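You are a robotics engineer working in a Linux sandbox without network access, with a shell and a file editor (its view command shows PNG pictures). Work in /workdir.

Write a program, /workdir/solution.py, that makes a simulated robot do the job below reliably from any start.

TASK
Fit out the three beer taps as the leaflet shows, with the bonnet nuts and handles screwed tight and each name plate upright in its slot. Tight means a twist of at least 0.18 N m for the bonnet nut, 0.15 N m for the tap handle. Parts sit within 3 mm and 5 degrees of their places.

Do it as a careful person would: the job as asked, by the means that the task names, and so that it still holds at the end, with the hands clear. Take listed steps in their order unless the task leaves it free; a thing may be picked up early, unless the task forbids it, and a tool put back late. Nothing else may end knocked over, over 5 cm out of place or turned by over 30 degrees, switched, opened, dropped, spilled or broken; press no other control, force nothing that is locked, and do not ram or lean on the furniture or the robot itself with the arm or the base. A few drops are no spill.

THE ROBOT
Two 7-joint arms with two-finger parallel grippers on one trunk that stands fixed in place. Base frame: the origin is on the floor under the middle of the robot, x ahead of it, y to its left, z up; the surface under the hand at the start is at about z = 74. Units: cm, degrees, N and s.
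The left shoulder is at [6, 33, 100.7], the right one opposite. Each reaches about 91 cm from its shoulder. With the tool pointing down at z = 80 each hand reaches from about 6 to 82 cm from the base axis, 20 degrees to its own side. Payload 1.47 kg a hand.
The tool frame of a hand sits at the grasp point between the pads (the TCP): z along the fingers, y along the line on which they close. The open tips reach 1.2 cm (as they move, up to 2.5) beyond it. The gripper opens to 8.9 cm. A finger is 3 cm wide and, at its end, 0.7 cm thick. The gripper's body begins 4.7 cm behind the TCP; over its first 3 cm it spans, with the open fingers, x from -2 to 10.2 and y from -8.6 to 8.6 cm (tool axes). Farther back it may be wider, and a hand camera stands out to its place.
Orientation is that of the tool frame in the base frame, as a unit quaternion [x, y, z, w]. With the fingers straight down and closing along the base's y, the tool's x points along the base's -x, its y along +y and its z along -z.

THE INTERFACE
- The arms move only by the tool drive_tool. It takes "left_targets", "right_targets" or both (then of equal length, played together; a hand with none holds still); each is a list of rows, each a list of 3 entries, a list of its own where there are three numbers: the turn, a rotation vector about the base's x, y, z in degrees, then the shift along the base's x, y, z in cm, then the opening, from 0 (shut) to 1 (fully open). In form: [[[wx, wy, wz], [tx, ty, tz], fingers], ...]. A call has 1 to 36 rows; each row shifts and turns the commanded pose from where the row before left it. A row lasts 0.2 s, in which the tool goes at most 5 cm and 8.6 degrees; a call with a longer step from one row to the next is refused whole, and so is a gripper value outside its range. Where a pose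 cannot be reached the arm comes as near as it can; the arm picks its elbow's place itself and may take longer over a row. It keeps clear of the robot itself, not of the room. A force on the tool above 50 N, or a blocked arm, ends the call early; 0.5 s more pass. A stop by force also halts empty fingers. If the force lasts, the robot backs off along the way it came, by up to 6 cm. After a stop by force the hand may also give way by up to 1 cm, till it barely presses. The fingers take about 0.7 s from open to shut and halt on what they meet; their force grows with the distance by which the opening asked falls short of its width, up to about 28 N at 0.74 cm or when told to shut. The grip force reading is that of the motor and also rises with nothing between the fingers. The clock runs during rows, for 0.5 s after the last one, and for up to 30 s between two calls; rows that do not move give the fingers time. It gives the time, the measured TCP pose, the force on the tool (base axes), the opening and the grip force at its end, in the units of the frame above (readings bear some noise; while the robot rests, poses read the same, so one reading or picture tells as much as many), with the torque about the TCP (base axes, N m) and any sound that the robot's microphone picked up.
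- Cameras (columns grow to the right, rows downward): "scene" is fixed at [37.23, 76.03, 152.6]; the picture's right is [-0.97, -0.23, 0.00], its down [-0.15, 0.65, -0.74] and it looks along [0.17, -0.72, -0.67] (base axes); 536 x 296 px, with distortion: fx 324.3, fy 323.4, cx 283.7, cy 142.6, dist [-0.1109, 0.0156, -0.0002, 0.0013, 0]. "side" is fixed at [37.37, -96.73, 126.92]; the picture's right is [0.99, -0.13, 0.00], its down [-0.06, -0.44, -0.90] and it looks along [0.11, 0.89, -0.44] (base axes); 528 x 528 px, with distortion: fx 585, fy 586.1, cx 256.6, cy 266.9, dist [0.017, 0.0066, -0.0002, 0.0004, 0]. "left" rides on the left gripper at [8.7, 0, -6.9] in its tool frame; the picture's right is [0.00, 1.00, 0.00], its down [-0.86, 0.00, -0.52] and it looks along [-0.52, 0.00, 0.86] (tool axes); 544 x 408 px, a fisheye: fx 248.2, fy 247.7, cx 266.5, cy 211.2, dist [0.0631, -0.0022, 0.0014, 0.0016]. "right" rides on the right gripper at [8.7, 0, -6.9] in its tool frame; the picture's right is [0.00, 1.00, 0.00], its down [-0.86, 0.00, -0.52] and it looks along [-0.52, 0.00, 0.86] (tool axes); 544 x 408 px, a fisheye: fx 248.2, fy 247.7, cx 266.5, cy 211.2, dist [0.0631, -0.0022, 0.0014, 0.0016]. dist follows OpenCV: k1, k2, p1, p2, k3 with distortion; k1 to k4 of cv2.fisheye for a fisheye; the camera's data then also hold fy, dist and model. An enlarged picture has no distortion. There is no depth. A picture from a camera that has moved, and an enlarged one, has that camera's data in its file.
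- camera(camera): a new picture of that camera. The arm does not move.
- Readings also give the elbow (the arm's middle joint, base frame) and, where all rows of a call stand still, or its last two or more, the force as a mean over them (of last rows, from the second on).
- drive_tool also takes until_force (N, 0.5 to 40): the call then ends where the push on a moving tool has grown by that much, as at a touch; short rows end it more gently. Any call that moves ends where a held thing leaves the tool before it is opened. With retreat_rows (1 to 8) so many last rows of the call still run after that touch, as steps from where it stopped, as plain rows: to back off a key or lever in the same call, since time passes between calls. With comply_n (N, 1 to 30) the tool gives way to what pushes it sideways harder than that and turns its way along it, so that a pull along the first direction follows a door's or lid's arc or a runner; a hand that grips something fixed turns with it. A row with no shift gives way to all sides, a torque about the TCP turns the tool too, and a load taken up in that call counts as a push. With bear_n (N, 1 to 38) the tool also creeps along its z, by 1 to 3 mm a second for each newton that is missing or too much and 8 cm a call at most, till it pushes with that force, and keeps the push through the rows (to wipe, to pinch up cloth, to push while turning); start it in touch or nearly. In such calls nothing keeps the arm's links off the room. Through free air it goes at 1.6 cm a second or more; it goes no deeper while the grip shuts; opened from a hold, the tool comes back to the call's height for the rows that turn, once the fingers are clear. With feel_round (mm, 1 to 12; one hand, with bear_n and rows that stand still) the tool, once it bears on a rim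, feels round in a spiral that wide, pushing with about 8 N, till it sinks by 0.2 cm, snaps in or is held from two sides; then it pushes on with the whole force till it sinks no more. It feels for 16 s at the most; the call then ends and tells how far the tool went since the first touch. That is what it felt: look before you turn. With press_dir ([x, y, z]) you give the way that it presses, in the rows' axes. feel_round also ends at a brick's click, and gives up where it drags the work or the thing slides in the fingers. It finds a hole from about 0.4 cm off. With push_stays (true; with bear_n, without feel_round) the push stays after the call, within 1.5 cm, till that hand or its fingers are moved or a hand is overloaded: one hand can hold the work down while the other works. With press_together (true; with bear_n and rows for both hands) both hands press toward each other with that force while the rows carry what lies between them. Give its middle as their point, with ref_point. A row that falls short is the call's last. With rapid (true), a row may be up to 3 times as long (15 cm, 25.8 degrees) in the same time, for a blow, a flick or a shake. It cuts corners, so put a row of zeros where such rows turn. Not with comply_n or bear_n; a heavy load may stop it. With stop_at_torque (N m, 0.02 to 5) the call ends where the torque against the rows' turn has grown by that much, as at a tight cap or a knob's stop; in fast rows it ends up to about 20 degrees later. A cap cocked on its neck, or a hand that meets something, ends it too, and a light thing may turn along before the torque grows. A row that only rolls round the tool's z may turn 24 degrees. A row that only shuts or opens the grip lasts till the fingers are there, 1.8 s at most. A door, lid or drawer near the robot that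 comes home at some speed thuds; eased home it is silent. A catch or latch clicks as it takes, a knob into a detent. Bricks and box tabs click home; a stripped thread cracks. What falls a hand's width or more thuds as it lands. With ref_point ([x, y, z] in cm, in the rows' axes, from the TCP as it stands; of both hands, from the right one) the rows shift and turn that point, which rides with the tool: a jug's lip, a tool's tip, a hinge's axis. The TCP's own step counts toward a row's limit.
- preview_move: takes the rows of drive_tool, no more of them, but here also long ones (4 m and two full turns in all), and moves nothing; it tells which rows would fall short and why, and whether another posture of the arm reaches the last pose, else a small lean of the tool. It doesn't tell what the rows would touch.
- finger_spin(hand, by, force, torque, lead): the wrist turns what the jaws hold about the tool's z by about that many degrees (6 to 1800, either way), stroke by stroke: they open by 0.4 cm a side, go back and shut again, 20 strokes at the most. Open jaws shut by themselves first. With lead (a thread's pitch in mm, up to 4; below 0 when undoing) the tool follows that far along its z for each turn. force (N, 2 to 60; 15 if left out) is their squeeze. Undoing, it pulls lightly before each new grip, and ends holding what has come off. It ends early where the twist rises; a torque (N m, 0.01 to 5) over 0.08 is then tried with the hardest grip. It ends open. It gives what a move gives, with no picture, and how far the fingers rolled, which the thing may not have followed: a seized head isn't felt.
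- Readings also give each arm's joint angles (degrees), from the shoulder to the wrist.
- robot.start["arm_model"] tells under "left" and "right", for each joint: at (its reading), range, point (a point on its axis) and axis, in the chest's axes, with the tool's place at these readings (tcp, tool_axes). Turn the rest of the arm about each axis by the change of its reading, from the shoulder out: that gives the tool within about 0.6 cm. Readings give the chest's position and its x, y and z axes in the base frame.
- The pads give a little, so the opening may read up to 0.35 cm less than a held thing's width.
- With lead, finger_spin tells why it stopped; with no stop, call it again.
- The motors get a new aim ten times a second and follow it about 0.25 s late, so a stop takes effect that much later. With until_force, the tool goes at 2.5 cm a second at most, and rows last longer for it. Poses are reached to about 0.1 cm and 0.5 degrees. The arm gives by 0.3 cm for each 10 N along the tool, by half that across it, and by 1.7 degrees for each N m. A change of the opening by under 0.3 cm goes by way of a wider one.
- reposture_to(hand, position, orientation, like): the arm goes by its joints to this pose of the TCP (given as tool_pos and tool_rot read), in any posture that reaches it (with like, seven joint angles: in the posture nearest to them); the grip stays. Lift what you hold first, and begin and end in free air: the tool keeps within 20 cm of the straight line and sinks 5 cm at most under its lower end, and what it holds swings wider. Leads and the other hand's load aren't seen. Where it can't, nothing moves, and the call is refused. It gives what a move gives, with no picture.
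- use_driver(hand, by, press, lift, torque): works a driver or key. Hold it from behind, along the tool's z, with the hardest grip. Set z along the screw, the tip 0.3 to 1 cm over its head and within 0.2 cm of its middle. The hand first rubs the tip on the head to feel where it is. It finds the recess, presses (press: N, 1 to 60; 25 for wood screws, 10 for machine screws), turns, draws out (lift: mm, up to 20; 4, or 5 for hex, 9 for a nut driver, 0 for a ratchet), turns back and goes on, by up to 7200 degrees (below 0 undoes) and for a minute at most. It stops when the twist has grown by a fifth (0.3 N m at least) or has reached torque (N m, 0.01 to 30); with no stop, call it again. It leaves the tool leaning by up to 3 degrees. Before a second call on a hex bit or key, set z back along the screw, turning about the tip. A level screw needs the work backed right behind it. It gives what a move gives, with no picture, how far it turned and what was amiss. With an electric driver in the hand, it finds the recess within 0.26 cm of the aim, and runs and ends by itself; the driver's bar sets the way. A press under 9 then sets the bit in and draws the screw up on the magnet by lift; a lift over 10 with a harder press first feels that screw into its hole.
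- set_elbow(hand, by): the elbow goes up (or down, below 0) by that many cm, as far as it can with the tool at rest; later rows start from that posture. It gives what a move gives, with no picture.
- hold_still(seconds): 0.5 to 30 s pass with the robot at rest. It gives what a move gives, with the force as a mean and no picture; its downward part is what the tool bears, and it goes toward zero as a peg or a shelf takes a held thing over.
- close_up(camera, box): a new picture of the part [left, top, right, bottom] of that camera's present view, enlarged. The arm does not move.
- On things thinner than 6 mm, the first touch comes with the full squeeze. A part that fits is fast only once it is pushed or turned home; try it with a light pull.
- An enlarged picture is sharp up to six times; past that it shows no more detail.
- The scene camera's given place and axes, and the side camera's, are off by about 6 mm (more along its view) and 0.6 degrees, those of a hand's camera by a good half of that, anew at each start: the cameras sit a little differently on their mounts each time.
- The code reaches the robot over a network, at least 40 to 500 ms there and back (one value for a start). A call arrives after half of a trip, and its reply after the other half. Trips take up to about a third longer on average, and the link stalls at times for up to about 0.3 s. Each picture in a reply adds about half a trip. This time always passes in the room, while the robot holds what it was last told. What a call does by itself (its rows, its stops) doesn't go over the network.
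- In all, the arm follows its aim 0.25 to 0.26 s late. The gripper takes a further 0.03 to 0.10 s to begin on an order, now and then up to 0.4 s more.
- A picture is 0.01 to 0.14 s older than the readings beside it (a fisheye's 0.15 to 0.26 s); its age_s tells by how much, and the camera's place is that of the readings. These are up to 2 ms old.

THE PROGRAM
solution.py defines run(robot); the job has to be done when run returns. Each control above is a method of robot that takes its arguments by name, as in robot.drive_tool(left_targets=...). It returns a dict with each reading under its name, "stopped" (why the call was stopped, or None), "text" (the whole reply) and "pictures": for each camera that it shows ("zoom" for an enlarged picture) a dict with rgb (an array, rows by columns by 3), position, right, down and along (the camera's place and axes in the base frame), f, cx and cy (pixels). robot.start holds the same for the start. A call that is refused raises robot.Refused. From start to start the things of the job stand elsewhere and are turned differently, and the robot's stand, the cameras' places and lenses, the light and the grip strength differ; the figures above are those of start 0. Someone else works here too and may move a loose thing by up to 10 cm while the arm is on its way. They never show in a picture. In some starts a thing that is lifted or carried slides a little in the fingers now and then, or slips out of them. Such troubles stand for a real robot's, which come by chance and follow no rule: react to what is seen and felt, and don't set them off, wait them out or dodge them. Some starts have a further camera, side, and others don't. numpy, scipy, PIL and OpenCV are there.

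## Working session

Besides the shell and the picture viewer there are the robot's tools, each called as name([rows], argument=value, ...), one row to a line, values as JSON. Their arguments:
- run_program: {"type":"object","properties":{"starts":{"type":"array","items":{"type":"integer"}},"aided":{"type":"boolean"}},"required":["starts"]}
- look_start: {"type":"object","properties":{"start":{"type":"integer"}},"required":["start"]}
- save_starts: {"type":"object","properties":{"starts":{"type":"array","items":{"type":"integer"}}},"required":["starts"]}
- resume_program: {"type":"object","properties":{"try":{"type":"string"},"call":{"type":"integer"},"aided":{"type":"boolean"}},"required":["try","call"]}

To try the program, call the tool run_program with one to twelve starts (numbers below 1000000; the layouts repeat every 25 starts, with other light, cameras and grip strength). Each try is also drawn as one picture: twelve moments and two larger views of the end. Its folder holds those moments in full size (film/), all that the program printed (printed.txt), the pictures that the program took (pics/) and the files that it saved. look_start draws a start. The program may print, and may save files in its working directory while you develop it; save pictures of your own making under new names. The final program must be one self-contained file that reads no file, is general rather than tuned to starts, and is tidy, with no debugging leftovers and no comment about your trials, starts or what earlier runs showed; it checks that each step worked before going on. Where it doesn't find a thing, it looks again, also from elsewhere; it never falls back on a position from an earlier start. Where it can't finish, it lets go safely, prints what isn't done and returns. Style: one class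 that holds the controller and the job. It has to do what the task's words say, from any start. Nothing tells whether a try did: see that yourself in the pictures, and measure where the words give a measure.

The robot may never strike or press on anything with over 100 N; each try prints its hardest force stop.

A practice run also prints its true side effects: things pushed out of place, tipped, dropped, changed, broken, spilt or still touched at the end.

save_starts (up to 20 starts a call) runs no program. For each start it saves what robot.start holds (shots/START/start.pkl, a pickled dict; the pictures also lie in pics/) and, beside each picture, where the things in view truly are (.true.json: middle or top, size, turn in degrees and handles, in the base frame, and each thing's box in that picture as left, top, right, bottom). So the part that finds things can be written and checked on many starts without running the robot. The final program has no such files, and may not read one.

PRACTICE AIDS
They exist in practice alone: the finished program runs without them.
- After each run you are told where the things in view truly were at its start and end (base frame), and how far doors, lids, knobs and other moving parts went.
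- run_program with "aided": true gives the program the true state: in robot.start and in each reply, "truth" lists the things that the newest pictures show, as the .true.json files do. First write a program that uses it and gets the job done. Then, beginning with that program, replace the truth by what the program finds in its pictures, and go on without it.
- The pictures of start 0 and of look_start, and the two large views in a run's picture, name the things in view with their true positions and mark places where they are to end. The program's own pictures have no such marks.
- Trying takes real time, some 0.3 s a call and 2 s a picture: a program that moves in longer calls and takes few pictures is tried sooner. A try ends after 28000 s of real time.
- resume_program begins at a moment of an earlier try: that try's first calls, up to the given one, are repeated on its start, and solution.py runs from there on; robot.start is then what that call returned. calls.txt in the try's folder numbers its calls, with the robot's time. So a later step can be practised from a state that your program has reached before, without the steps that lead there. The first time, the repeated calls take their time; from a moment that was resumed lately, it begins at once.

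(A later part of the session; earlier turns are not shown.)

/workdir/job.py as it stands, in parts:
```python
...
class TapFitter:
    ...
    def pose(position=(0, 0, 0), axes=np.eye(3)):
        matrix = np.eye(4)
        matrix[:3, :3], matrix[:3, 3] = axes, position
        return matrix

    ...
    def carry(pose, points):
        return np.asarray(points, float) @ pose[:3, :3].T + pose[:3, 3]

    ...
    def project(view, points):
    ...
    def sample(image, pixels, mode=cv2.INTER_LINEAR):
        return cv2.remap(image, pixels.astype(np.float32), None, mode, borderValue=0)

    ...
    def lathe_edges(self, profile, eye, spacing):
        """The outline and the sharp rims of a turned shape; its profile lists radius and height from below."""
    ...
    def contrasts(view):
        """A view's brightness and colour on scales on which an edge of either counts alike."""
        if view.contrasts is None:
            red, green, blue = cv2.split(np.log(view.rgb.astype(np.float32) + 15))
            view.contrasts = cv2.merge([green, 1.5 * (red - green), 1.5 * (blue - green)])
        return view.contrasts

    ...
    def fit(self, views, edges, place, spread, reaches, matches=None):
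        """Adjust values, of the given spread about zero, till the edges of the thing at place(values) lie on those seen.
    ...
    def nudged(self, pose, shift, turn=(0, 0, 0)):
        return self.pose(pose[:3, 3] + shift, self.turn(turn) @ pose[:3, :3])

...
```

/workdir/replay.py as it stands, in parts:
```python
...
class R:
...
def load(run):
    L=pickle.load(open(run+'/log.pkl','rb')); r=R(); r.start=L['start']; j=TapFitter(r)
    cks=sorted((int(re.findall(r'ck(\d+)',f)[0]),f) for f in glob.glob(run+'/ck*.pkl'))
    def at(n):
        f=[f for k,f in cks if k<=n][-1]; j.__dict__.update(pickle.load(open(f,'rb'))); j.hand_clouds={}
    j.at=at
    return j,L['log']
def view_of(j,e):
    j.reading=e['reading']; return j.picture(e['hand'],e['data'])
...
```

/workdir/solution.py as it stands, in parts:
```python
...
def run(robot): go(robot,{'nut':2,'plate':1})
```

```bash
cd /workdir; grep -E "held thing left" runs/02[46]_*/log.txt | sed -E 's/runs\///; s/\/log.txt: +/ /; s/cpu[0-9.]+ drive_//; s/ z\[.*op([0-9.]+) .*stopped in row ([0-9]+).*/ op\1 row \2/' | cut -c1-150; echo; cat > cl.sh <<'EOF'
#!/bin/bash
# cl.sh run start from to : calls in brief
awk -v a=$3 -v b=$4 '{s=$1; sub("#","",s); if (s+0>=a && s+0<=b) print}' runs/$1_start$2/log.txt | sed -E "s/ t[0-9.]+ / /; s/cpu[0-9.]+ //; s/drive_ //; s/ +/ /g; s/'//g; s/M\[[^]]*\] //; s/\[(stopped in|\]).*//; s/until_force/uf/; s/, press_dir: \[0, 0, -1\]//; s/the commanded pose is now.*//; s/stopped in row/SR/; s/\((left|right) hand\)//; s/\{\} //" | cut -c1-${5:-190}
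EOF
chmod +x cl.sh; ./cl.sh 026 10 598 700 | grep -vE 'stroke' | awk 'NR<=75' 
```

```text
024_start10 #225 t541.0  r rows4 {'until_force': 12} rel[-10.88 -20.36   7.22] op0.0 row 4
024_start18 #424 t1075.5  l rows14 {} rel[-8.56 11.33 19.64] op0.0 row 10
024_start18 #493 t1218.9  l rows11 {} rel[-7.85  9.99 22.29] op0.01 row 11
026_start13 #815 t1892.5  l rows11 {} rel[-9.96 13.38 23.2 ] op0.03 row 10
026_start22 #113 t301.0  l rows1 {} rel[-12.79 -16.07   2.94] op0.02 row 1
026_start22 #134 t370.3  r rows23 {} rel[-17.83  -9.84  12.63] op0.0 row 14
026_start22 #178 t521.5  l rows36 {} rel[-10.42  -8.7   19.88] op0.0 row 19
026_start22 #284 t776.2  l rows1 {} rel[-10.85  12.88   3.24] op0.02 row 1
026_start22 #358 t985.7  l rows4 {'until_force': 12} rel[-16.93  13.26   6.71] op0.0 row 4
026_start22 #523 t1319.7  r rows36 {} rel[-22.93  -2.78  18.82] op0.0 row 7
026_start22 #609 t1494.1  r rows36 {} rel[-15.91  -5.17  18.82] op0.0 row 18
026_start24 #216 t543.5  l rows4 {} rel[-10.62 -13.93   6.72] op0.0 row 1

 #598 r rows1 rel[-14.88 -10.85 17.55] z[-0. 0. -1.] op0.0 F[0.3, -0.1, -0.5] j[ 39 23 -24 98 10 62 102] 
#598 DROP nut [-14.88 -10.85 17.55]
#598 SETBACK dropped
 #599 r rows4 rel[-14.7 -11.19 22.47] z[-0. 0. -1.] op0.0 F[0.8, -0.5, -0.8] j[ 38 21 -24 92 9 69 102] 
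 #600 r rows7 rel[-22.83 2.6 21.98] z[ 0.15 -0.52 -0.84] op0.0 F[0.0, -0.1, 0.1] j[ 64 32 -25 80 -16 85 150] 
 #602 r rows6 rel[-23.83 -11.97 24.02] z[ 0.2 -0.17 -0.96] op0.0 F[0.3, 0.4, 0.3] j[ 57 -3 -30 120 -19 58 136] 
 #604 r rows6 rel[-10.24 -12.06 27.45] z[-0.15 -0.19 -0.97] op0.0 F[0.6, -0.3, 0.5] j[ 31 47 -29 43 11 104 112] 
 #606 r rows8 rel[-14.67 2.04 25.76] z[ 0.12 -0.47 -0.88] op0.0 F[0.6, -1.2, 0.2] j[ 52 46 -26 51 -9 95 89] 
 #608 r rows8 rel[-22.22 -14.74 8.77] z[-0.15 -0.31 -0.94] op0.0 F[0.0, -0.3, -0.1] j[ 48 27 -28 108 -2 63 78] 
 #611 r rows7 rel[-26.62 -13.52 6.58] z[ 0.43 -0.47 -0.77] op0.0 F[0.4, 0.0, -0.1] j[ 78 18 -45 137 -51 36 143] 
#613 seen nut 0.77 moved [0.31 0.37 0.01] [-0.01 0. -0. ] true [ 0.02 -0. -0.01]
#613 seen nut 0.77 moved [0.31 0.37 0.01] [-0.01 0. -0. ] true [ 0.02 -0. -0.01]
 #614 r rows7 rel[-21.72 -19.3 9.65] z[-0. -0. -1.] op3.8 F[0.0, -0.5, 0.6] j[ 41 14 -30 125 10 44 64] 
#615 seen nut 0.64 moved [0.03 0.05 0.01] [ 0.01 0.01 -0.01] true [-0.01 -0.05 -0.01]
 #616 r rows5 {uf: 6} rel[-21.6 -18.91 7.34] z[-0. -0. -1.] op3.8 F[-0.8, -0.3, 0.5] j[ 40 18 -28 125 13 40 63] 
 #617 r rows8 {uf: 6} rel[-21.63 -19.03 3.3 ] z[-0. -0. -1.] op3.8 F[0.5, 0.0, 0.1] j[ 38 23 -26 126 17 35 60] 
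 #618 r rows1 {uf: 6} rel[-21.64 -19. 3.14] z[ 0. 0.01 -1. ] op3.8 F[0.0, 0.0, -0.3] j[ 37 23 -25 126 18 34 59] 
 #619 r rows1 {uf: 6} rel[-21.73 -19.08 2.9 ] z[-0. -0. -1.] op3.8 F[-0.5, -0.7, 0.0] j[ 37 23 -25 126 17 34 59] 
 #620 r rows1 {uf: 6} rel[-21.7 -19.07 2.81] z[-0. -0. -1.] op3.8 F[-0.4, -0.1, 1.0] j[ 37 23 -25 126 17 34 59] 
 #621 r rows1 rel[-21.71 -19.06 2.81] z[-0. -0. -1.] op2.68 F[-0.2, 0.1, 0.2] j[ 37 23 -25 126 18 34 60] 
 #622 r rows4 {uf: 12} rel[-21.77 -18.97 6.81] z[-0. -0. -1.] op2.68 F[-0.7, -0.4, -0.5] j[ 39 18 -28 126 13 39 63] 
 #623 r rows12 rel[-7.75 -0.08 17.47] z[ 0. 0. -1.] op2.68 F[0.3, -0.5, -1.1] j[ 38 48 -23 58 17 77 78] 
#624 seen nut held 0.77 moved [-0.15 0.27 -0.06] [4.09 2.52 0.01] true [ 0.09 -0.21 0.09]
 #625 r rows2 {uf: 6} rel[-7.92 -0.02 17.36] z[ 0.04 -0.08 -1. ] op2.68 F[-0.1, -1.0, 0.1] j[ 41 48 -25 60 14 75 80] 
 #626 r rows22 {uf: 4} rel[-7.91 -0.05 15.85] z[ 0.05 -0.08 -1. ] op2.68 F[0.4, -0.7, -0.3] j[ 41 48 -25 62 14 73 80] SR 6 : the force on the tool changed by as much as was asked; the comman
 #627 r rows4 {bear_n: 8, feel_round: 3} rel[-7.97 0.14 12.39] z[ 0.05 -0.07 -1. ] op2.68 F[0.1, -0.7, 0.9] j[ 42 49 -24 67 14 67 80] SR 4 : it sank and bears again, or is held from two side
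#627 put nut [-0.1 0.19 0.86]
 #628 r rows10 {uf: 15} rel[-7.94 -0. 17.32] z[ 0.06 -0.07 -1. ] op2.68 F[-0.6, -0.2, -0.6] j[ 41 46 -24 62 13 74 80] 
 #629 r rows3 rel[-7.94 -0. 17.36] z[ 0.04 -0.08 -1. ] op2.68 F[-0.2, 0.6, -0.1] j[ 41 47 -24 60 13 75 80] 
#630 seen nut held 0.79 moved [ 0.03 -0.02 0.39] [16.42 9.68 0.02] true [-0.09 0.15 -0.22]
 #631 r rows5 rel[-8.34 0.73 16.85] z[ 0.21 -0.35 -0.91] op2.68 F[0.5, -0.6, -0.4] j[ 52 50 -32 63 0 72 90] 
#632 seen nut held 0.79 moved [ 0.01 -0.01 0.01] [-1.27 -0.67 -0. ] true [-0.04 0.03 -0.29]
 #633 r rows22 {uf: 4} rel[-8.32 0.79 15.78] z[ 0.2 -0.35 -0.91] op2.68 F[0.4, -0.5, -0.1] j[ 52 50 -32 63 0 71 90] SR 6 : the force on the tool changed by as much as was asked; the commande
 #634 r rows4 {bear_n: 8, feel_round: 3} rel[-8.35 0.83 12.44] z[ 0.2 -0.33 -0.92] op2.68 F[0.4, -0.6, 2.0] j[ 52 51 -31 67 1 66 91] SR 4 : it sank and bears again, or is held from two sides
#634 put nut [-0.04 0.16 1.42]
 #635 r rows9 {uf: 15} rel[-8.39 0.91 16.77] z[ 0.2 -0.33 -0.92] op2.68 F[0.4, -0.6, -0.7] j[ 51 49 -31 63 0 72 90] 
 #636 r rows3 rel[-8.29 0.67 16.84] z[ 0.21 -0.35 -0.91] op2.68 F[1.5, 0.1, -0.8] j[ 52 50 -32 63 -1 72 90] 
#637 seen nut held 0.80 moved [ 0.06 -0.11 0.16] [-9.94 -6.04 -0.01] true [-0.04 -0.06 -0.41]
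 #638 r rows4 rel[-8.1 0.33 16.86] z[ 0.11 -0.18 -0.98] op2.68 F[0.3, -1.0, 0.0] j[ 45 48 -26 62 7 73 84] 
#639 seen nut held 0.79 moved [-0. 0. 0.03] [ 0.24 -0.18 -0. ] true [-0.1 0.05 -0.45]
 #640 r rows1 {uf: 6} rel[-8.27 0.31 16.82] z[ 0.11 -0.18 -0.98] op2.68 F[-0.2, -1.0, -1.0] j[ 45 47 -27 63 7 72 84] 
 #641 r rows22 {uf: 4} rel[-8.25 0.41 15.67] z[ 0.11 -0.18 -0.98] op2.68 F[2.3, 3.2, -1.2] j[ 45 48 -26 64 7 70 84] SR 6 : the force on the tool changed by as much as was asked; the commande
 #642 r rows4 {bear_n: 8, feel_round: 3} rel[-8.04 0.43 12.39] z[ 0.09 -0.18 -0.98] op2.68 F[0.3, 0.7, 1.2] j[ 44 51 -25 64 8 69 84] SR 4 : it sank and bears again, or is held from two sides
#642 put nut [0.09 0.04 1.4 ]
 #643 r rows9 {uf: 15} rel[-8. 0.34 16.79] z[ 0.09 -0.18 -0.98] op2.68 F[0.2, -0.7, -1.0] j[ 44 49 -26 59 7 75 84] 
 #644 r rows3 rel[-8.19 0.39 16.79] z[ 0.1 -0.18 -0.98] op2.68 F[0.0, 0.1, -0.1] j[ 44 48 -26 62 7 73 84] 
#645 seen nut held 0.80 moved [-0. 0. 0.01] [ 0.35 -0.13 -0. ] true [ 0. -0. -0.36]
 #646 r rows1 {uf: 6} rel[-8.09 0.34 16.79] z[ 0.11 -0.18 -0.98] op2.68 F[0.3, 0.3, 0.4] j[ 45 47 -26 62 7 72 85] 
 #647 r rows1 {uf: 6} rel[-7.91 0.51 16.81] z[ 0.1 -0.19 -0.98] op2.68 F[-0.4, -0.1, -0.2] j[ 44 49 -26 60 7 74 85] 
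 #648 r rows1 {uf: 6} rel[-7.93 0.42 16.9 ] z[ 0.1 -0.18 -0.98] op2.68 F[-0.6, -1.1, -0.2] j[ 44 48 -26 61 7 73 84] 
 #649 r rows23 {uf: 4} rel[-7.91 0.54 15.77] z[ 0.1 -0.18 -0.98] op2.68 F[-0.7, 0.2, -0.2] j[ 44 49 -26 62 7 72 85] SR 6 : the force on the tool changed by as much as was asked; the commande
 #650 r rows4 {bear_n: 8, feel_round: 3} rel[-8.18 0.5 12.4 ] z[ 0.12 -0.18 -0.98] op2.68 F[-0.5, 0.4, 0.7] j[ 45 49 -25 67 7 66 85] SR 4 : it sank and bears again, or is held from two sides
#650 put nut [-0.05 0.11 1.41]
 #651 r rows9 {uf: 15} rel[-8.16 0.48 16.85] z[ 0.12 -0.18 -0.98] op2.68 F[-0.9, -0.2, 0.3] j[ 45 47 -25 63 6 72 85] 
#651 SETBACK the nut did not go home
 #652 r rows4 {uf: 12} rel[-8.14 0.4 20.89] z[ 0.12 -0.18 -0.98] op2.68 F[-0.1, -0.3, -0.8] j[ 44 46 -25 57 6 78 84] 
 #653 r rows36 {uf: 3} rel[-8.19 0.45 12.41] z[ 0.12 -0.18 -0.98] op2.68 F[-0.1, -0.2, 1.3] j[ 45 49 -24 68 6 66 86] SR 19 : the force on the tool changed by as much as was asked; the comman
 #654 r rows1 rel[-8.09 0.44 12.36] z[ 0.12 -0.18 -0.98] op3.75 F[-0.2, -0.2, -0.7] j[ 45 49 -24 67 6 66 86] 
 #655 r rows4 rel[-8.81 1.47 17.15] z[ 0.12 -0.18 -0.98] op3.75 F[-0.3, -0.3, 0.3] j[ 45 46 -25 63 5 72 86] 
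 #656 r rows11 rel[-15.92 1.4 13.61] z[ 0.84 0.09 -0.53] op3.75 F[-0.5, 0.2, -0.4] j[ 98 54 -72 132 -20 -23 136] 
#658 seen nut 0.53 moved [-0.03 0.04 0.38] [ 0.13 -0.13 -0. ] true [0.06 0.06 0.57]
 #659 r rows15 rel[-8.04 0.02 15.48] z[ 0. -0. -1.] op3.75 F[0.5, -0.8, 0.6] j[ 34 46 -14 62 10 72 81] 
 #660 r rows11 rel[-8.21 -0.01 15.3 ] z[ 0. -0. -1.] op3.75 F[0.0, 0.8, 0.6] j[ 10 48 28 63 -22 74 -146] 
 #661 r rows8 {uf: 6} rel[-7.78 -0. 11.65] z[ 0. -0. -1.] op3.75 F[0.1, 0.1, -0.2] j[ 10 51 28 64 -23 70 -146] 
 #662 r rows1 rel[-7.86 0.1 11.6 ] z[ 0. -0. -1.] op2.65 F[0.6, 0.3, 2.5] j[ 10 51 28 65 -23 69 -146] 
 #663 r rows14 {stop_at_torque: 0.12} rel[-7.87 -0.02 11.63] z[ 0. -0. -1.] op2.65 F[0.2, 0.3, 0.6] j[ 40 50 -25 65 20 69 141] 
 #664 r rows1 rel[-7.87 -0.02 11.62] z[ 0. -0. -1.] op3.81 F[-0.5, 1.0, 0.3] j[ 40 50 -25 65 20 69 141] 
 #665 r rows14 rel[-7.84 0.03 11.61] z[ 0. -0.01 -1. ] op3.81 F[-0.4, 0.2, 0.2] j[ 10 51 27 64 -23 70 -141] 
 #666 r rows1 rel[-7.83 0.07 11.57] z[ 0. -0. -1.] op2.64 F[-0.1, -0.2, 2.4] j[ 10 51 27 64 -23 70 -141] 
 #667 r rows14 {stop_at_torque: 0.12} rel[-7.81 0.07 11.57] z[ 0. -0.01 -1. ] op2.64 F[1.5, -0.1, 3.0] j[ 40 50 -25 64 20 69 142] 
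 #668 r rows1 rel[-7.83 0.07 11.34] z[ 0. -0.01 -1. ] op3.75 F[0.0, 0.3, 0.0] j[ 40 51 -25 64 20 69 142] 
 #669 r rows14 rel[-7.84 -0.01 11.47] z[ 0.01 -0.01 -1. ] op3.75 F[0.1, -0.7, 0.5] j[ 10 51 27 65 -23 69 -142] 
 #670 r rows1 rel[-7.83 0.02 11.45] z[ 0.01 -0.01 -1. ] op2.62 F[0.1, 0.4, 1.8] j[ 10 51 27 65 -23 69 -142] 
 #671 r rows14 {stop_at_torque: 0.12} rel[-7.79 0.08 11.43] z[ 0. -0.01 -1. ] op2.62 F[-0.3, -0.2, 2.1] j[ 40 51 -25 64 20 69 142] 
 #672 r rows1 rel[-7.79 0.06 11.31] z[ 0.01 -0.01 -1. ] op3.76 F[0.2, -0.1, 0.7] j[ 40 51 -25 65 20 69 142] 
```

```bash
cd /workdir; cat mont.py | head -20; cat replay.py; ls runs/026_start10/ov | grep -E "^06[0-6]"; ls runs/026_start10/pics | wc -l
```

```text
import sys,cv2,numpy as np
# mont.py out cols size files...
out,cols,size=sys.argv[1],int(sys.argv[2]),int(sys.argv[3]); ims=[]
for f in sys.argv[4:]:
    im=cv2.imread(f)
    if im is None: continue
    k=size/max(im.shape[:2]); im=cv2.resize(im,None,fx=k,fy=k,interpolation=cv2.INTER_AREA if k<1 else cv2.INTER_CUBIC)
    cv2.putText(im,f.split('/')[-1][:-4],(3,14),0,.45,(0,255,255),1); ims.append(im)
H=max(i.shape[0] for i in ims); ims=[cv2.copyMakeBorder(i,0,H-i.shape[0],0,size-i.shape[1],0) for i in ims]
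while len(ims)%cols: ims.append(np.zeros_like(ims[0]))
cv2.imwrite(out,np.vstack([np.hstack(ims[i:i+cols]) for i in range(0,len(ims),cols)]))
# replay logged pictures with the calibration of the run
import glob,re
from devjob import *
import types
class R:
    class Refused(Exception): pass
def load(run):
    L=pickle.load(open(run+'/log.pkl','rb')); r=R(); r.start=L['start']; j=TapFitter(r)
    cks=sorted((int(re.findall(r'ck(\d+)',f)[0]),f) for f in glob.glob(run+'/ck*.pkl'))
    def at(n):
        f=[f for k,f in cks if k<=n][-1]; j.__dict__.update(pickle.load(open(f,'rb'))); j.hand_clouds={}
    j.at=at
    return j,L['log']
def view_of(j,e):
    j.reading=e['reading']; return j.picture(e['hand'],e['data'])
def true_centre(j,kind,pose,truth):
    c=j.carry(pose,Z*j.height(kind)/2); ts=[np.array(t['centre']) for t in truth if t.get('name')==NAME[kind] and 'centre' in t]
    return min(ts,key=lambda t:np.linalg.norm(t-c)) if ts else c+9
def draw(j,v,pose,edges,im=None,col=(0,255,0)):
    im=v.rgb[...,::-1].copy() if im is None else im
    for u in j.visible_edges(v,pose,edges)[1]: cv2.circle(im,tuple(int(x) for x in u*16),10,col,-1,cv2.LINE_AA,4)
    return im
0613_nut.jpg
0615_nut.jpg
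0624_nut.jpg
0630_nut.jpg
0632_nut.jpg
0637_nut.jpg
0639_nut.jpg
0645_nut.jpg
0658_nut.jpg
328
```

```bash
cd /workdir; cat > zm.py <<'EOF'
# zm.py out cols size run n... : raw logged pictures, brightened
import sys,pickle,cv2,numpy as np
out,cols,size=sys.argv[1],int(sys.argv[2]),int(sys.argv[3]); ims=[]; L=None
for a in sys.argv[4:]:
    if '_' in a: run=a; L={e['n']:e for e in pickle.load(open(f'runs/{a}/log.pkl','rb'))['log']}; continue
    if int(a) not in L: continue
    im=L[int(a)]['data']['rgb'][...,::-1]; k=size/max(im.shape[:2]); im=cv2.resize(im,None,fx=k,fy=k,interpolation=cv2.INTER_AREA)
    im=(255*(im/255)**.8).astype(np.uint8); im=cv2.copyMakeBorder(im,0,size-im.shape[0],0,size-im.shape[1],0)
    cv2.putText(im,f'{run[4:]} {a}',(3,14),0,.45,(0,255,255),1); ims.append(im)
while len(ims)%cols: ims.append(np.zeros_like(ims[0]))
cv2.imwrite(out,np.vstack([np.hstack(ims[i:i+cols]) for i in range(0,len(ims),cols)]))
EOF
python zm.py pics/m.png 3 400 026_start10 610 613 615 624 630 658
```

```text
(no output)
```

View /workdir/pics/m.png

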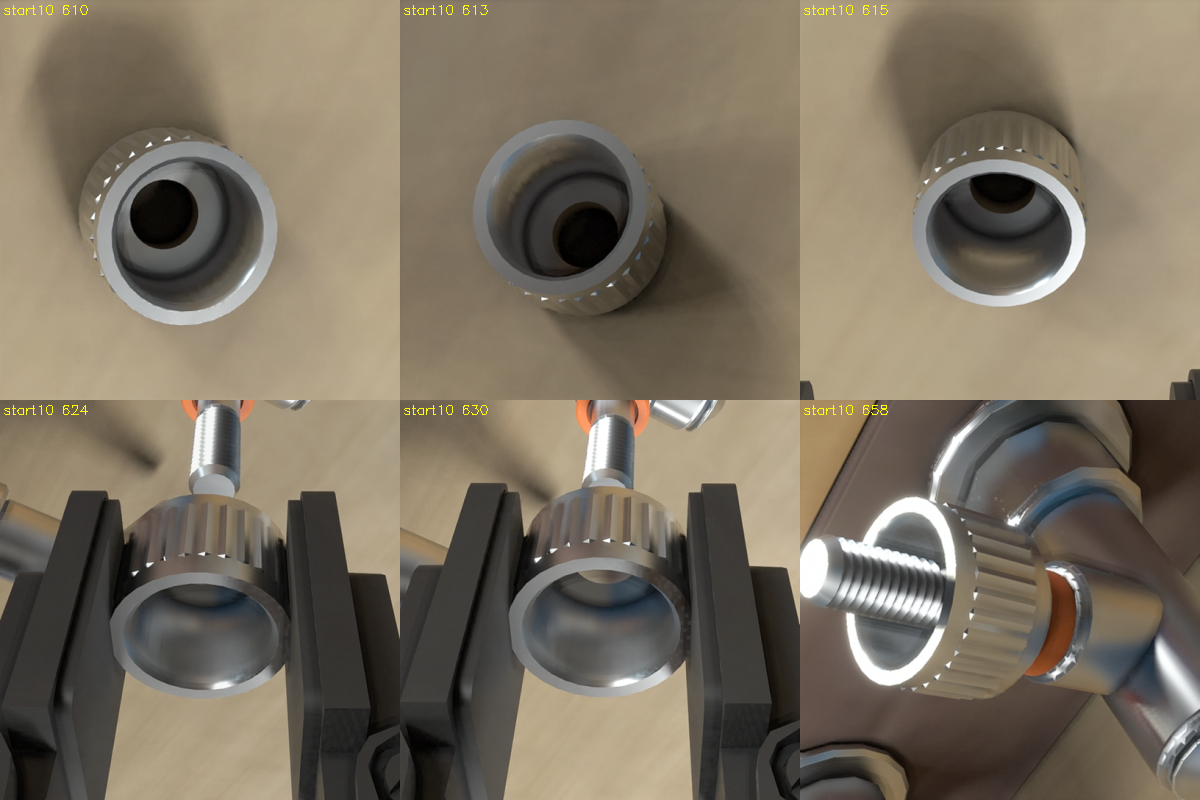

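```bash
cd /workdir; ./cl.sh 026 22 268 292 170 | sed -E 's/ j\[[^]]*\]//'; echo; ./cl.sh 026 24 197 218 170| sed -E 's/ j\[[^]]*\]//'; echo; ./cl.sh 026 13 160 177 170| sed -E 's/ j\[[^]]*\]//'; echo; ./cl.sh 026 16 44 52 170| sed -E 's/ j\[[^]]*\]//'
```

```text
 #268 l rows20 rel[-10.93 14.7 9.72] z[ 0. -0.25 -0.97] op2.85 F[0.0, 0.9, -0.8] 
#269 seen washer 0.00 moved [-0.07 0.03 0. ] [ 0. -0. 0.] true [0.14 0.03 0.01]
 #270 l rows8 rel[-12.38 17.55 7.16] z[-0.05 -0.44 -0.9 ] op2.85 F[0.3, 0.5, -0.6] 
 #273 l rows17 rel[-18.16 10.12 4.92] z[ 0.64 0.12 -0.76] op2.85 F[0.2, 0.5, -0.3] 
#275 seen washer 1.00 moved [-0.01 -0.01 0.08] [-0. -0. -0.01] true [ 0.07 0.07 -0.06]
#275 seen washer 1.00 moved [-0.01 -0.01 0.08] [-0. -0. -0.01] true [ 0.07 0.07 -0.06]
 #276 l rows9 rel[-18.06 10.15 34.19] z[ 0.64 0.12 -0.76] op2.85 F[0.4, -0.1, 0.3] 
 #277 repost l rows0 rel[-18.08 10.17 34.13] z[-0. 0.01 -1. ] op2.85 F[-0.7, -0.2, -0.7] 
 #278 l rows17 rel[-10.89 14.74 9.81] z[-0.01 -0.26 -0.97] op2.85 F[0.0, 0.6, 0.4] 
#279 seen washer 0.00 moved [-0.06 0.02 -0. ] [ 0. -0. 0.] true [ 0.13 0.05 -0.06]
 #280 l rows6 {uf: 6} rel[-10.88 13.86 7.52] z[-0. -0.25 -0.97] op2.85 F[-0.1, -0.4, 0.3] 
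 #281 l rows9 {uf: 6} rel[-10.9 13.03 3.48] z[ 0. -0.26 -0.97] op2.85 F[-0.3, -0.2, 0.7] 
 #282 l rows1 {uf: 6} rel[-10.95 12.81 3.18] z[ 0. -0.26 -0.97] op2.85 F[0.1, 0.8, 0.7] 
 #283 l rows1 {uf: 6} rel[-10.9 12.86 3.05] z[-0.01 -0.26 -0.97] op2.85 F[-0.6, 0.0, -0.4] 
 #284 l rows1 rel[-10.85 12.88 3.24] z[-0.01 -0.26 -0.97] op0.02 F[0.6, -0.4, 0.7] SR 1 : the held thing left the tool; 
 #285 l rows1 rel[-10.82 12.88 3.24] z[-0.01 -0.26 -0.97] op2.8 F[-0.5, -0.1, 1.1] 
 #286 l rows4 rel[-10.84 14.26 8.12] z[-0. -0.26 -0.97] op2.8 F[-0.2, -0.3, -0.1] 
 #287 l rows6 rel[-10.73 18.34 6.5 ] z[-0.15 -0.5 -0.85] op2.8 F[0.8, -0.2, 0.4] 
 #290 l rows19 rel[-18.18 10.04 5.04] z[ 0.64 0.12 -0.76] op2.8 F[0.0, 0.2, -0.5] 
#292 seen washer 0.64 moved [ 1.27 -0.66 0.72] [-80.23 61.5 80.23] true [ 0.21 -0.03 -0.4 ]
#292 seen washer 0.64 moved [ 1.27 -0.66 0.72] [-80.23 61.5 80.23] true [ 0.21 -0.03 -0.4 ]
#292 SETBACK the washer was not between the fingers
#292 free washer [-9.74 11.69 0.8 ]

 #197 l rows14 rel[-10.7 -13.8 9.95] z[-0. 0. -1.] op3.83 F[-0.3, -0.3, 1.0] 
#198 seen nut 0.00 moved [ 0.07 -0.1 -0. ] [0. 0. 0.] true [-0.02 0.09 0. ]
 #199 l rows24 rel[-35.82 50.91 31.43] z[ 0. -0. -1.] op3.83 F[0.3, -0.9, -0.9] 
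 #200 r rows14 rel[-17.86 -11.93 6.25] z[ 0.62 -0.16 -0.77] op7.13 F[-0.1, 0.0, 0.9] 
 #203 r rows18 rel[-18.43 -16.32 5.63] z[ 0.61 0.39 -0.69] op7.13 F[-0.5, 0.4, 0.0] 
#205 seen nut 0.91 moved [ 0.06 -0.01 -0.02] [-0.01 -0. -0.01] true [-0.01 0. 0.02]
#205 seen nut 0.91 moved [ 0.06 -0.01 -0.02] [-0.01 -0. -0.01] true [-0.01 0. 0.02]
 #206 r rows12 rel[-23.67 -16.48 33.9 ] z[ 0.61 0.39 -0.69] op7.13 F[0.2, 0.5, -0.2] 
 #207 repost r rows0 rel[-23.68 -16.5 33.9 ] z[ 0. 0. -1.] op7.13 F[0.3, 0.4, -1.0] 
 #208 r rows11 rel[-35.67 -53.2 31.94] z[ 0. -0. -1.] op7.13 F[0.0, 0.5, 0.0] 
 #209 l rows24 rel[-10.31 -14.05 9.92] z[-0. 0. -1.] op3.83 F[-1.2, -0.1, 0.7] 
#210 seen nut 0.00 moved [ 0. -0.1 -0. ] [0. 0. 0.] true [-0.01 0.1 0.02]
 #211 l rows6 {uf: 6} rel[-10.92 -14.01 7.48] z[-0. 0. -1.] op3.83 F[-0.7, -0.7, -0.8] 
 #212 l rows9 {uf: 6} rel[-10.75 -14.07 3.35] z[-0. -0. -1.] op3.83 F[-1.1, 0.0, 0.8] 
 #213 l rows1 {uf: 6} rel[-10.61 -13.95 2.75] z[-0. -0. -1.] op3.83 F[0.2, 0.1, 0.0] 
 #214 l rows1 rel[-10.65 -13.94 2.78] z[ 0. -0. -1.] op2.64 F[-0.3, 0.4, 0.1] 
 #215 l rows4 {uf: 12} rel[-10.55 -13.97 6.75] z[ 0. -0. -1.] op0.0 F[-0.7, -0.3, 0.0] 
#215 SETBACK the nut did not come up
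 #216 l rows4 rel[-10.62 -13.93 6.72] z[ 0. -0. -1.] op0.0 F[0.2, 0.3, -0.3] SR 1 : the held thing left the tool; 
 #217 l rows24 rel[-35.59 50.81 31.56] z[ 0. -0. -1.] op0.0 F[0.4, -0.2, 0.1] 
 #218 r rows14 rel[-24.79 -5.85 21.43] z[ 0.58 -0.18 -0.79] op7.13 F[1.1, -0.4, -0.3] 

 #160 l rows8 rel[-27.41 28.01 7.16] z[-0.26 0.35 -0.9 ] op2.77 F[-0.2, 0.8, 0.7] 
 #163 l rows19 rel[-25.46 34.6 8.56] z[-0.07 -0.16 -0.98] op2.77 F[-0.5, 0.5, 0.0] 
#165 seen washer 0.00 moved [-0.24 -0.98 0.79] [-116.4 20.53 116.41] true [ 4.73 -6.84 -0.4 ]
#165 seen washer 0.00 moved [-0.24 -0.98 0.79] [-116.4 20.53 116.41] true [ 4.73 -6.84 -0.4 ]
 #166 l rows7 rel[-33.77 41.61 24.4 ] z[-0.11 -0.16 -0.98] op2.77 F[0.2, -0.8, 0.0] 
 #168 l rows9 rel[-22.03 30.7 26.64] z[-0.36 -0.06 -0.93] op2.77 F[-0.2, 0.3, -0.5] 
 #170 l rows8 rel[-20.87 42.01 26.05] z[-0.43 -0.18 -0.89] op2.77 F[-0.5, -1.2, -0.3] 
 #172 l rows19 rel[-21.52 20.2 6.44] z[-0.38 0.36 -0.86] op2.77 F[-0.4, -0.1, 0.2] 
 #175 l rows16 rel[-21.84 24.95 8.69] z[-0.04 -0.04 -1. ] op2.77 F[0.5, 0.4, -0.1] 
#177 seen washer 1.00 moved [ 0.02 -0.02 -0. ] [ 0. -0.01 -0. ] true [0.01 0.03 0.02]
#177 seen washer 1.00 moved [ 0.02 -0.02 -0. ] [ 0. -0.01 -0. ] true [0.01 0.03 0.02]
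#177 SETBACK the washer was not between the fingers

#45 seen collar 1.00 moved [0.15 0.01 0.05] [0. 0.01 0. ] true [-0.08 -0.03 -0.09]
#45 seen collar 1.00 moved [0.15 0.01 0.05] [0. 0.01 0. ] true [-0.08 -0.03 -0.09]
 #46 r rows36 rel[ 5.18 -2.89 16.77] z[ 0. -0. -1.] op2.96 F[-0.4, 0.0, -0.4] 
 #47 r rows4 rel[ 5.16 -3.14 9.99] z[ 0. -0. -1.] op2.96 F[0.1, 0.1, -0.5] 
#48 seen collar 0.00 moved [-1.3 -1.3 0. ] [0. 0. 0.] true [ 1.22 1.27 -0.09]
 #49 r rows6 {uf: 6} rel[ 5.62 -2.84 7.36] z[-0. 0. -1.] op2.96 F[-0.2, -0.8, 0.0] 
 #50 r rows9 {uf: 6} rel[ 5.44 -2.81 5.35] z[-0. 0. -1.] op2.96 F[-0.3, -0.1, 0.4] SR 7 : the force on the tool changed by as much as was asked
 #51 r rows9 {uf: 15} rel[ 5.4 -3.09 9.67] z[ 0. -0. -1.] op2.96 F[0.7, -0.8, -0.9] 
#51 SETBACK the fingers met something beside the collar
#51 free collar [ 4.55 -2.99 0.59]
 #52 r rows9 rel[ 8.23 -7.63 7.44] z[-0.2 0.36 -0.91] op2.96 F[0.4, 0.3, -0.4] 
```

```bash
cd /workdir; f() { ./cl.sh 026 $1 $2 $3 165 | sed -E 's/ F\[[^]]*\]//; s/rows//' | grep -vE 'uf: 6|seen'; echo; }; f 13 237 251; f 13 529 544; f 16 133 146; f 12 135 150; f 22 477 531
```

```text
 #237 l 13 rel[9.84 2.45 9.62] z[-0.18 0.19 -0.97] op3.82 j[ 17 49 6 64 -11 80 -20] 
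 #244 l 1 rel[8.64 3.69 2.96] z[-0.18 0.18 -0.97] op2.71 j[ 16 50 6 74 -11 70 -20] 
 #245 l 4 {uf: 12} rel[8.62 3.79 7.08] z[-0.18 0.18 -0.97] op2.71 j[ 16 47 6 73 -11 74 -20] 
 #246 l 14 rel[-8.37 3.77 33.95] z[-0.18 0.18 -0.97] op2.71 j[ 18 6 10 90 -5 99 -18] 
 #247 repost l 0 rel[-8.35 3.77 33.96] z[-0.18 0.18 -0.97] op2.71 j[ 18 6 10 90 -5 99 -18] 
#247 SETBACK no free way for the left arm
 #248 l 4 {uf: 12} rel[-8.37 3.66 37.9 ] z[-0.19 0.18 -0.97] op2.71 j[ 18 7 10 82 -6 106 -18] 
 #249 l 36 {uf: 3} rel[-8.4 3.81 19.96] z[-0.19 0.18 -0.97] op2.71 j[ 17 8 10 111 -6 76 -16] 
 #250 l 36 {uf: 3} rel[-8.31 3.75 10.08] z[-0.19 0.18 -0.97] op2.71 j[ 17 15 9 118 -8 61 -14] SR 22 : the force on the tool changed by as much 
 #251 l 1 rel[-8.35 3.78 10.05] z[-0.19 0.18 -0.97] op3.79 j[ 17 15 9 118 -8 61 -14] 

 #529 l 8 rel[-15.68 8.06 34.05] z[ 0.2 -0.51 -0.84] op0.0 j[ 44 -46 -27 142 6 57 -88] 
 #530 repost l 0 rel[-15.69 8.07 34.1 ] z[ 0. -0. -1.] op0.0 j[ 23 -23 0 121 0 82 -82] 
 #531 l 9 rel[-16.4 -4.4 7.71] z[ 0.18 0.69 -0.7 ] op3.8 j[ 37 28 21 113 -41 82 -25] 
 #537 l 1 rel[-15.11 0.38 3.02] z[ 0.2 0.68 -0.71] op2.68 j[ 34 28 18 121 -46 72 -23] 
 #538 l 4 {uf: 12} rel[-15.09 0.49 6.92] z[ 0.2 0.68 -0.71] op2.68 j[ 33 23 20 122 -44 75 -27] 
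 #539 l 9 rel[-15.15 0.46 34.17] z[ 0.2 0.68 -0.71] op2.68 j[ 32 2 23 103 -35 105 -52] 
 #540 repost l 0 rel[-15.14 0.47 34.14] z[ 0.2 0.68 -0.71] op2.68 j[ 32 2 23 103 -35 105 -52] 
#540 SETBACK no free way for the left arm
 #541 l 4 {uf: 12} rel[-15.21 0.44 38.16] z[ 0.2 0.68 -0.71] op2.68 j[ 32 2 23 96 -36 110 -55] 
 #542 l 36 {uf: 3} rel[-15.14 0.38 20.22] z[ 0.2 0.68 -0.71] op2.68 j[ 32 8 22 117 -37 88 -39] 
 #543 l 36 {uf: 3} rel[-15.04 0.45 2.99] z[ 0.2 0.68 -0.71] op2.68 j[ 33 28 19 121 -47 72 -23] SR 36 : the force on the tool changed by as muc
 #544 l 1 rel[-15.16 0.52 3.02] z[ 0.2 0.68 -0.71] op3.76 j[ 33 28 19 121 -47 72 -23] 

 #133 r 12 rel[-14.79 -6.03 9.2 ] z[ 0. 0. -1.] op7.14 j[ 58 14 -23 125 8 42 31] 
 #140 r 1 rel[-14.95 -6.04 2.15] z[ 0. 0. -1.] op5.99 j[ 55 23 -19 127 14 32 27] 
 #141 r 4 {uf: 12} rel[-15.03 -6.04 6.17] z[ 0. 0.01 -1. ] op5.99 j[ 56 17 -21 126 10 38 30] 
 #142 r 9 rel[-14.99 -6.12 34.05] z[-0. 0. -1.] op5.99 j[ 56 0 -20 99 0 82 37] 
 #143 repost r 0 rel[-14.99 -6.12 34.04] z[ 0. 0. -1.] op5.99 j[ 56 0 -20 99 0 82 37] 
#143 SETBACK no free way for the right arm
 #144 r 4 {uf: 12} rel[-14.97 -6.16 38.09] z[ 0. 0. -1.] op5.99 j[ 55 1 -20 91 0 88 37] 
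 #145 r 10 rel[-20.15 -6.13 5.26] z[ 0. 0. -1.] op5.99 j[ 57 12 -17 136 7 33 36] 

 #135 r 12 rel[-25.66 -57.98 31.99] z[-0.01 0. -1. ] op7.08 j[ 38 -49 -47 125 -33 93 91] 
 #136 l 19 rel[-16.32 -23.2 9.14] z[-0. -0. -1.] op7.14 j[-92 -50 130 84 40 65 -59] 
 #143 l 1 rel[-15.78 -23.11 2.16] z[-0. 0. -1.] op5.99 j[-95 -56 135 84 43 59 -61] 
 #144 l 4 {uf: 12} rel[-15.74 -23.1 6.31] z[-0. 0. -1.] op5.99 j[-94 -53 132 83 41 63 -60] 
 #145 l 9 rel[-16.08 -22.7 33.81] z[-0. 0. -1.] op5.99 j[-105 -44 127 46 34 102 -51] 
#146 REFUSED reposture_to reposture_to was refused: it found no way there; nothing moved
#146 SETBACK reposture_to was refused: it found no way there; nothing moved
 #147 l 4 {uf: 12} rel[-16.04 -22.64 36.69] z[-0. 0. -1.] op5.99 j[-120 -49 145 23 28 112 -44] [left hand out of reach, approached as far as th
 #148 l 36 {uf: 3} rel[-16.16 -22.56 18.73] z[-0. 0. -1.] op5.99 j[-90 -45 123 78 38 77 -58] 
 #149 l 36 {uf: 3} rel[-16.16 -22.71 4.13] z[-0. 0. -1.] op5.99 j[-92 -55 130 85 46 61 -63] SR 31 : the force on the tool changed by as much a
 #150 l 1 rel[-16.07 -22.63 4.18] z[-0. 0. -1.] op7.11 j[-92 -55 130 85 46 61 -63] 

 #477 l 15 rel[-11.46 -3.94 9.57] z[ 0. -0. -1.] op3.83 j[-10 29 51 114 -29 50 145] 
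 #484 l 1 rel[-11.38 -3.86 2.69] z[-0.01 0. -1. ] op2.64 j[ -5 37 44 114 -37 44 149] 
 #485 l 4 {uf: 12} rel[-11.4 -3.94 6.65] z[-0.01 0. -1. ] op2.64 j[ -9 33 49 114 -33 48 147] 
 #486 l 14 rel[-19.16 -5.35 5.6 ] z[-0. -0.01 -1. ] op2.64 j[-16 33 61 125 -41 46 102] 
 #490 l 13 {uf: 3} rel[-19.24 -5.64 2.74] z[ 0.02 0.01 -1. ] op2.64 j[-12 36 56 125 -47 44 106] SR 12 : the force on the tool changed by as muc
 #491 l 1 rel[-19.31 -5.71 2.73] z[ 0.01 0.01 -1. ] op3.83 j[-12 36 56 125 -47 43 106] 
 #492 l 4 rel[-19.26 -5.68 7.68] z[ 0.01 0.01 -1. ] op3.83 j[-18 30 64 125 -39 48 101] 
 #493 l 8 rel[-19.28 -5.81 33.97] z[ 0.02 0. -1. ] op3.83 j[-44 17 99 99 -18 84 87] 
 #494 repost l 0 rel[-19.34 -5.81 34.04] z[ 0. 0. -1.] op3.83 j[28 -1 16 99 0 82 73] 
 #495 l 14 rel[-25.6 46.08 32.03] z[-0. -0. -1.] op3.83 j[ 7 -33 -31 127 -17 83 12] 
 #496 r 36 rel[-27.55 -23.62 21.3 ] z[ 0.14 0.08 -0.99] op3.82 j[ 67 -49 -32 156 -29 62 -22] 
 #497 r 23 rel[-21.7 -7.09 9.87] z[ 0.22 0.13 -0.97] op3.82 j[ 142 -18 -98 141 -46 29 -129] 
 #503 r 1 rel[-20.36 -6.2 3.01] z[ 0.22 0.13 -0.97] op2.64 j[ 162 -32 -120 135 -71 30 -111] 
 #504 r 4 {uf: 12} rel[-20.37 -6.27 7.07] z[ 0.22 0.13 -0.97] op2.64 j[ 153 -27 -110 137 -60 32 -119] 
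 #505 r 8 rel[-20.34 -6.16 34.07] z[ 0.22 0.12 -0.97] op2.64 j[ 121 -32 -58 114 -37 73 -137] 
 #506 repost r 0 rel[-20.31 -6.13 34.05] z[ 0.07 0.25 -0.97] op2.64 j[ 41 -12 0 115 9 65 144] 
#506 SETBACK no free way for the right arm
 #507 r 4 {uf: 12} rel[-20.32 -6.16 38.07] z[ 0.07 0.25 -0.97] op2.64 j[ 41 -12 0 108 8 71 145] 
 #508 r 36 rel[-22.91 -3.75 9.27] z[ 0.2 0.14 -0.97] op2.64 j[ 55 5 -6 141 -9 20 -121] 
 #509 r 6 rel[-23.1 -3.4 6.09] z[ 0.22 0.13 -0.97] op2.64 j[ 57 10 -8 141 -14 15 -147] 
 #513 r 13 {uf: 3} rel[-23.3 -3.19 3.04] z[ 0.22 0.13 -0.97] op2.64 j[ 57 16 -8 140 -16 10 -145] SR 13 : the force on the tool changed by as mu
 #514 r 1 rel[-23.3 -3.19 3.04] z[ 0.22 0.13 -0.97] op3.75 j[ 57 16 -8 140 -16 10 -145] 
 #515 r 4 rel[-23.55 -3.28 7.96] z[ 0.22 0.13 -0.97] op3.75 j[ 56 7 -6 141 -14 19 -148] 
 #516 r 3 rel[-24.75 -3.96 9.66] z[ 0.22 0.13 -0.97] op3.75 j[ 56 3 -5 143 -14 21 -146] 
 #521 r 1 rel[-23.26 -3.24 2.99] z[ 0.23 0.13 -0.97] op2.64 j[ 56 16 -6 141 -19 10 -142] 
 #522 r 4 {uf: 12} rel[-23.33 -3.27 7. ] z[ 0.22 0.13 -0.97] op2.64 j[ 54 9 -4 141 -16 17 -145] 
 #523 r 36 rel[-22.93 -2.78 18.82] z[ 0.25 0.11 -0.96] op0.0 j[ 52 -5 0 134 -12 38 -141] SR 7 : the held thing left the tool; 
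#523 SETBACK the right arm did not arrive
 #524 r 4 rel[-24.13 -3.47 23.63] z[ 0.25 0.11 -0.96] op0.0 j[ 52 -11 1 132 -10 46 -143] 
 #525 r 36 rel[-25.38 -46.95 30.48] z[ 0.05 0.02 -1. ] op0.0 j[-28 -40 8 138 7 79 57] 
 #526 r 11 rel[-25.49 -57.6 32.18] z[ 0. -0. -1.] op0.0 j[-50 -29 13 128 6 80 111] 
 #527 l 13 rel[-38.66 -0.39 22.35] z[ 0.52 0.05 -0.85] op3.83 j[ 18 -64 56 155 24 59 89] 
 #529 l 6 rel[-38.01 -13.05 21.08] z[ 0.49 0.37 -0.79] op3.83 j[-22 -38 94 116 2 73 111] [left hand out of reach, approached as far as the arm 
#529 SETBACK the left arm did not arrive
 #530 l 6 rel[-38.73 1.3 22.82] z[ 0.52 0.05 -0.86] op3.83 j[ 31 -57 45 158 9 57 100] 
```

```bash
cd /workdir; cat > t34.py <<'EOF'
# collect the nut inspections of runs 024/026 (pairs of views) with the truth
from replay import *
out=[]
for run in sorted(glob.glob('runs/026_*')):
    j,L=load(run); prev=None
    for i,e in enumerate(L):
        if e.get('kind')=='nut' and not e['held'] and i and 'kind' not in L[i-1] and L[i-1]['data'].get('model')!='fisheye' and e['n']-L[i-1]['n']<=6:
            c=j.carry(e['pose'],Z); ts=[t for t in e['truth'] if t.get('name')=='bonnet nut']
            t=min(ts,key=lambda t:np.linalg.norm(t['centre']-c)) if ts else None
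            if t is None or np.linalg.norm(t['centre']-c)>1.2: continue
            j.at(e['n']); out.append(dict(run=run,n=e['n'],es=[{k:x[k] for k in('hand','data','reading')} for x in (L[i-1],e)],t=t,old=e['old'],pose=e['pose']))
            print(run[5:],e['n'],np.array(t['centre'])-j.block[:3,3],t.get('tilt'),'got up',e['pose'][2,2].round(2))
pickle.dump(out,open('nuts26.pkl','wb'))
EOF
python t34.py | awk '{print}' | cut -c1-90 | pr -2 -t -w 170
```

```text
026_start10 81 [-17.47	-1.88	1.  ] 0 got up 1.0				     026_start16 281 [-10.72  -6.42   1.  ] 0 got up 1.0
026_start10 515 [-8.57	4.12  1.  ] 0 got up 1.0				     026_start16 419 [-7.02 -8.92  1.4 ] 90 got up 0.0
026_start10 613 [-21.67 -19.08	 1.  ] 180 got up 1.0				     026_start22 418 [-8.73 -4.84  1.4 ] 90 got up -0.0
026_start12 312 [-10.07	  5.17	 1.  ] 180 got up -1.0				     026_start22 446 [-10.13  -4.84   1.3 ] 90 got up 0.0
026_start12 332 [-19.97	 -3.03	 1.4 ] 90 got up 0.0				     026_start22 476 [-11.53  -4.84   1.3 ] 90 got up 0.0
026_start12 417 [-11.57	 -6.53	 1.  ] 0 got up 1.0				     026_start22 543 [-22.73  -3.34   1.4 ] 90 got up 0.0
026_start13 236 [8.33 4.07 1.4 ] 90 got up 0.0					     026_start22 806 [-26.53  -7.84   1.4 ] 90 got up 0.0
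026_start13 266 [-8.97	3.87  1.4 ] 90 got up 0.0				     026_start24 205 [-10.55 -13.51   1.  ] 0 got up 1.0
026_start13 294 [-9.47	3.17  1.3 ] 90 got up 0.0				     026_start24 231 [-11.65 -15.21   1.  ] 0 got up 1.0
026_start13 326 [-10.07	  2.57	 1.4 ] 90 got up 0.0				     026_start24 286 [-11.45  -2.91   1.  ] 0 got up 1.0
026_start13 359 [-10.67	  2.07	 1.4 ] 90 got up 0.0				     026_start24 398 [	4.85 -16.11   1.  ] 180 got up -1.0
026_start13 395 [-10.57	  1.87	 1.4 ] 90 got up 0.0				     026_start3 235 [-14.24   1.9    1.	 ] 0 got up 1.0
026_start13 430 [-10.57	  1.87	 1.4 ] 90 got up 0.0				     026_start3 265 [-8.44  3.7	  1.  ] 0 got up 1.0
026_start13 466 [-12.07	  1.77	 1.4 ] 90 got up -0.0				     026_start3 282 [-15.74   5.5    1.	 ] 0 got up 1.0
026_start13 495 [-13.37	  1.57	 1.4 ] 90 got up 0.0				     026_start3 367 [-18.44 -28.2    1.	 ] 180 got up -1.0
026_start13 528 [-14.77	  1.67	 1.4 ] 90 got up -0.0				     026_start3 386 [-20.04  -6.1    1.3 ] 90 got up -0.0
026_start13 559 [-14.87	  1.77	 1.4 ] 90 got up -0.0				     026_start7 224 [-27.39   2.1    1.	 ] 0 got up 1.0
026_start13 657 [ -9.47 -15.93	 1.  ] 0 got up 1.0				     026_start7 314 [-15.99  -7.7    1.4 ] 90 got up 0.0
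026_start16 254 [-9.82 -6.52  1.  ] 0 got up 1.0
```

```bash
cd /workdir; cat > t35.py <<'EOF'
from replay import *
import job
D=pickle.load(open('nuts26.pkl','rb')); J={}
def views(d):
    if d['run'] not in J: J[d['run']]=load(d['run'])[0]
    j=J[d['run']]; j.at(d['n']); return j,[view_of(j,e) for e in d['es']]
# radial edge profile at the top plane for standing nuts
for tilt in (0,180):
    acc=[]
    for d in D:
        if d['t'].get('tilt',0)!=tilt: continue
        j,vs=views(d); c=j.carry(d['pose'],Z); c[2]=75
        for v in vs:
            e=lambda eye:j.lathe_edges([(1.6,2.0),(1.07 if tilt else .56,2.0),(1.07 if tilt else .56,1)],eye,.1)
            p0=j.pose(c-Z); p,_=j.fit([v],e,lambda x:j.nudged(p0,[*x,0]),[.3,.3],(.2,.12,.06))
            rs=np.arange(.3,1.6,.01); an=np.linspace(0,2*np.pi,72,endpoint=False)
            P=j.carry(p,np.stack([rs[:,None]*np.cos(an),rs[:,None]*np.sin(an),2+0*rs[:,None]*an],-1))
            im=j.sample(j.contrasts(v),j.project(v,P))[...,0]; acc.append(np.median(np.abs(np.diff(gaussian_filter1d(im,1.5,axis=0),axis=0)),axis=1))
    a=np.mean(acc,0); print(tilt,[(round(rs[i]+.005,3),round(a[i],3)) for i in range(1,len(a)-1) if a[i]>a[i-1] and a[i]>a[i+1] and a[i]>.008])
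EOF
python t35.py | sed 's/np.float[0-9]*//g'
```

```text
0 [((0.345), (0.009)), ((0.405), (0.012)), ((0.555), (0.15)), ((1.095), (0.088))]
180 [((0.335), (0.014)), ((0.365), (0.015)), ((0.475), (0.011)), ((0.515), (0.01)), ((0.535), (0.01)), ((0.575), (0.011)), ((0.605), (0.009)), ((0.625), (0.01)), ((0.665), (0.011)), ((0.685), (0.012)), ((0.735), (0.013)), ((0.795), (0.011)), ((0.835), (0.011)), ((1.085), (0.042)), ((1.135), (0.038)), ((1.365), (0.016))]
```

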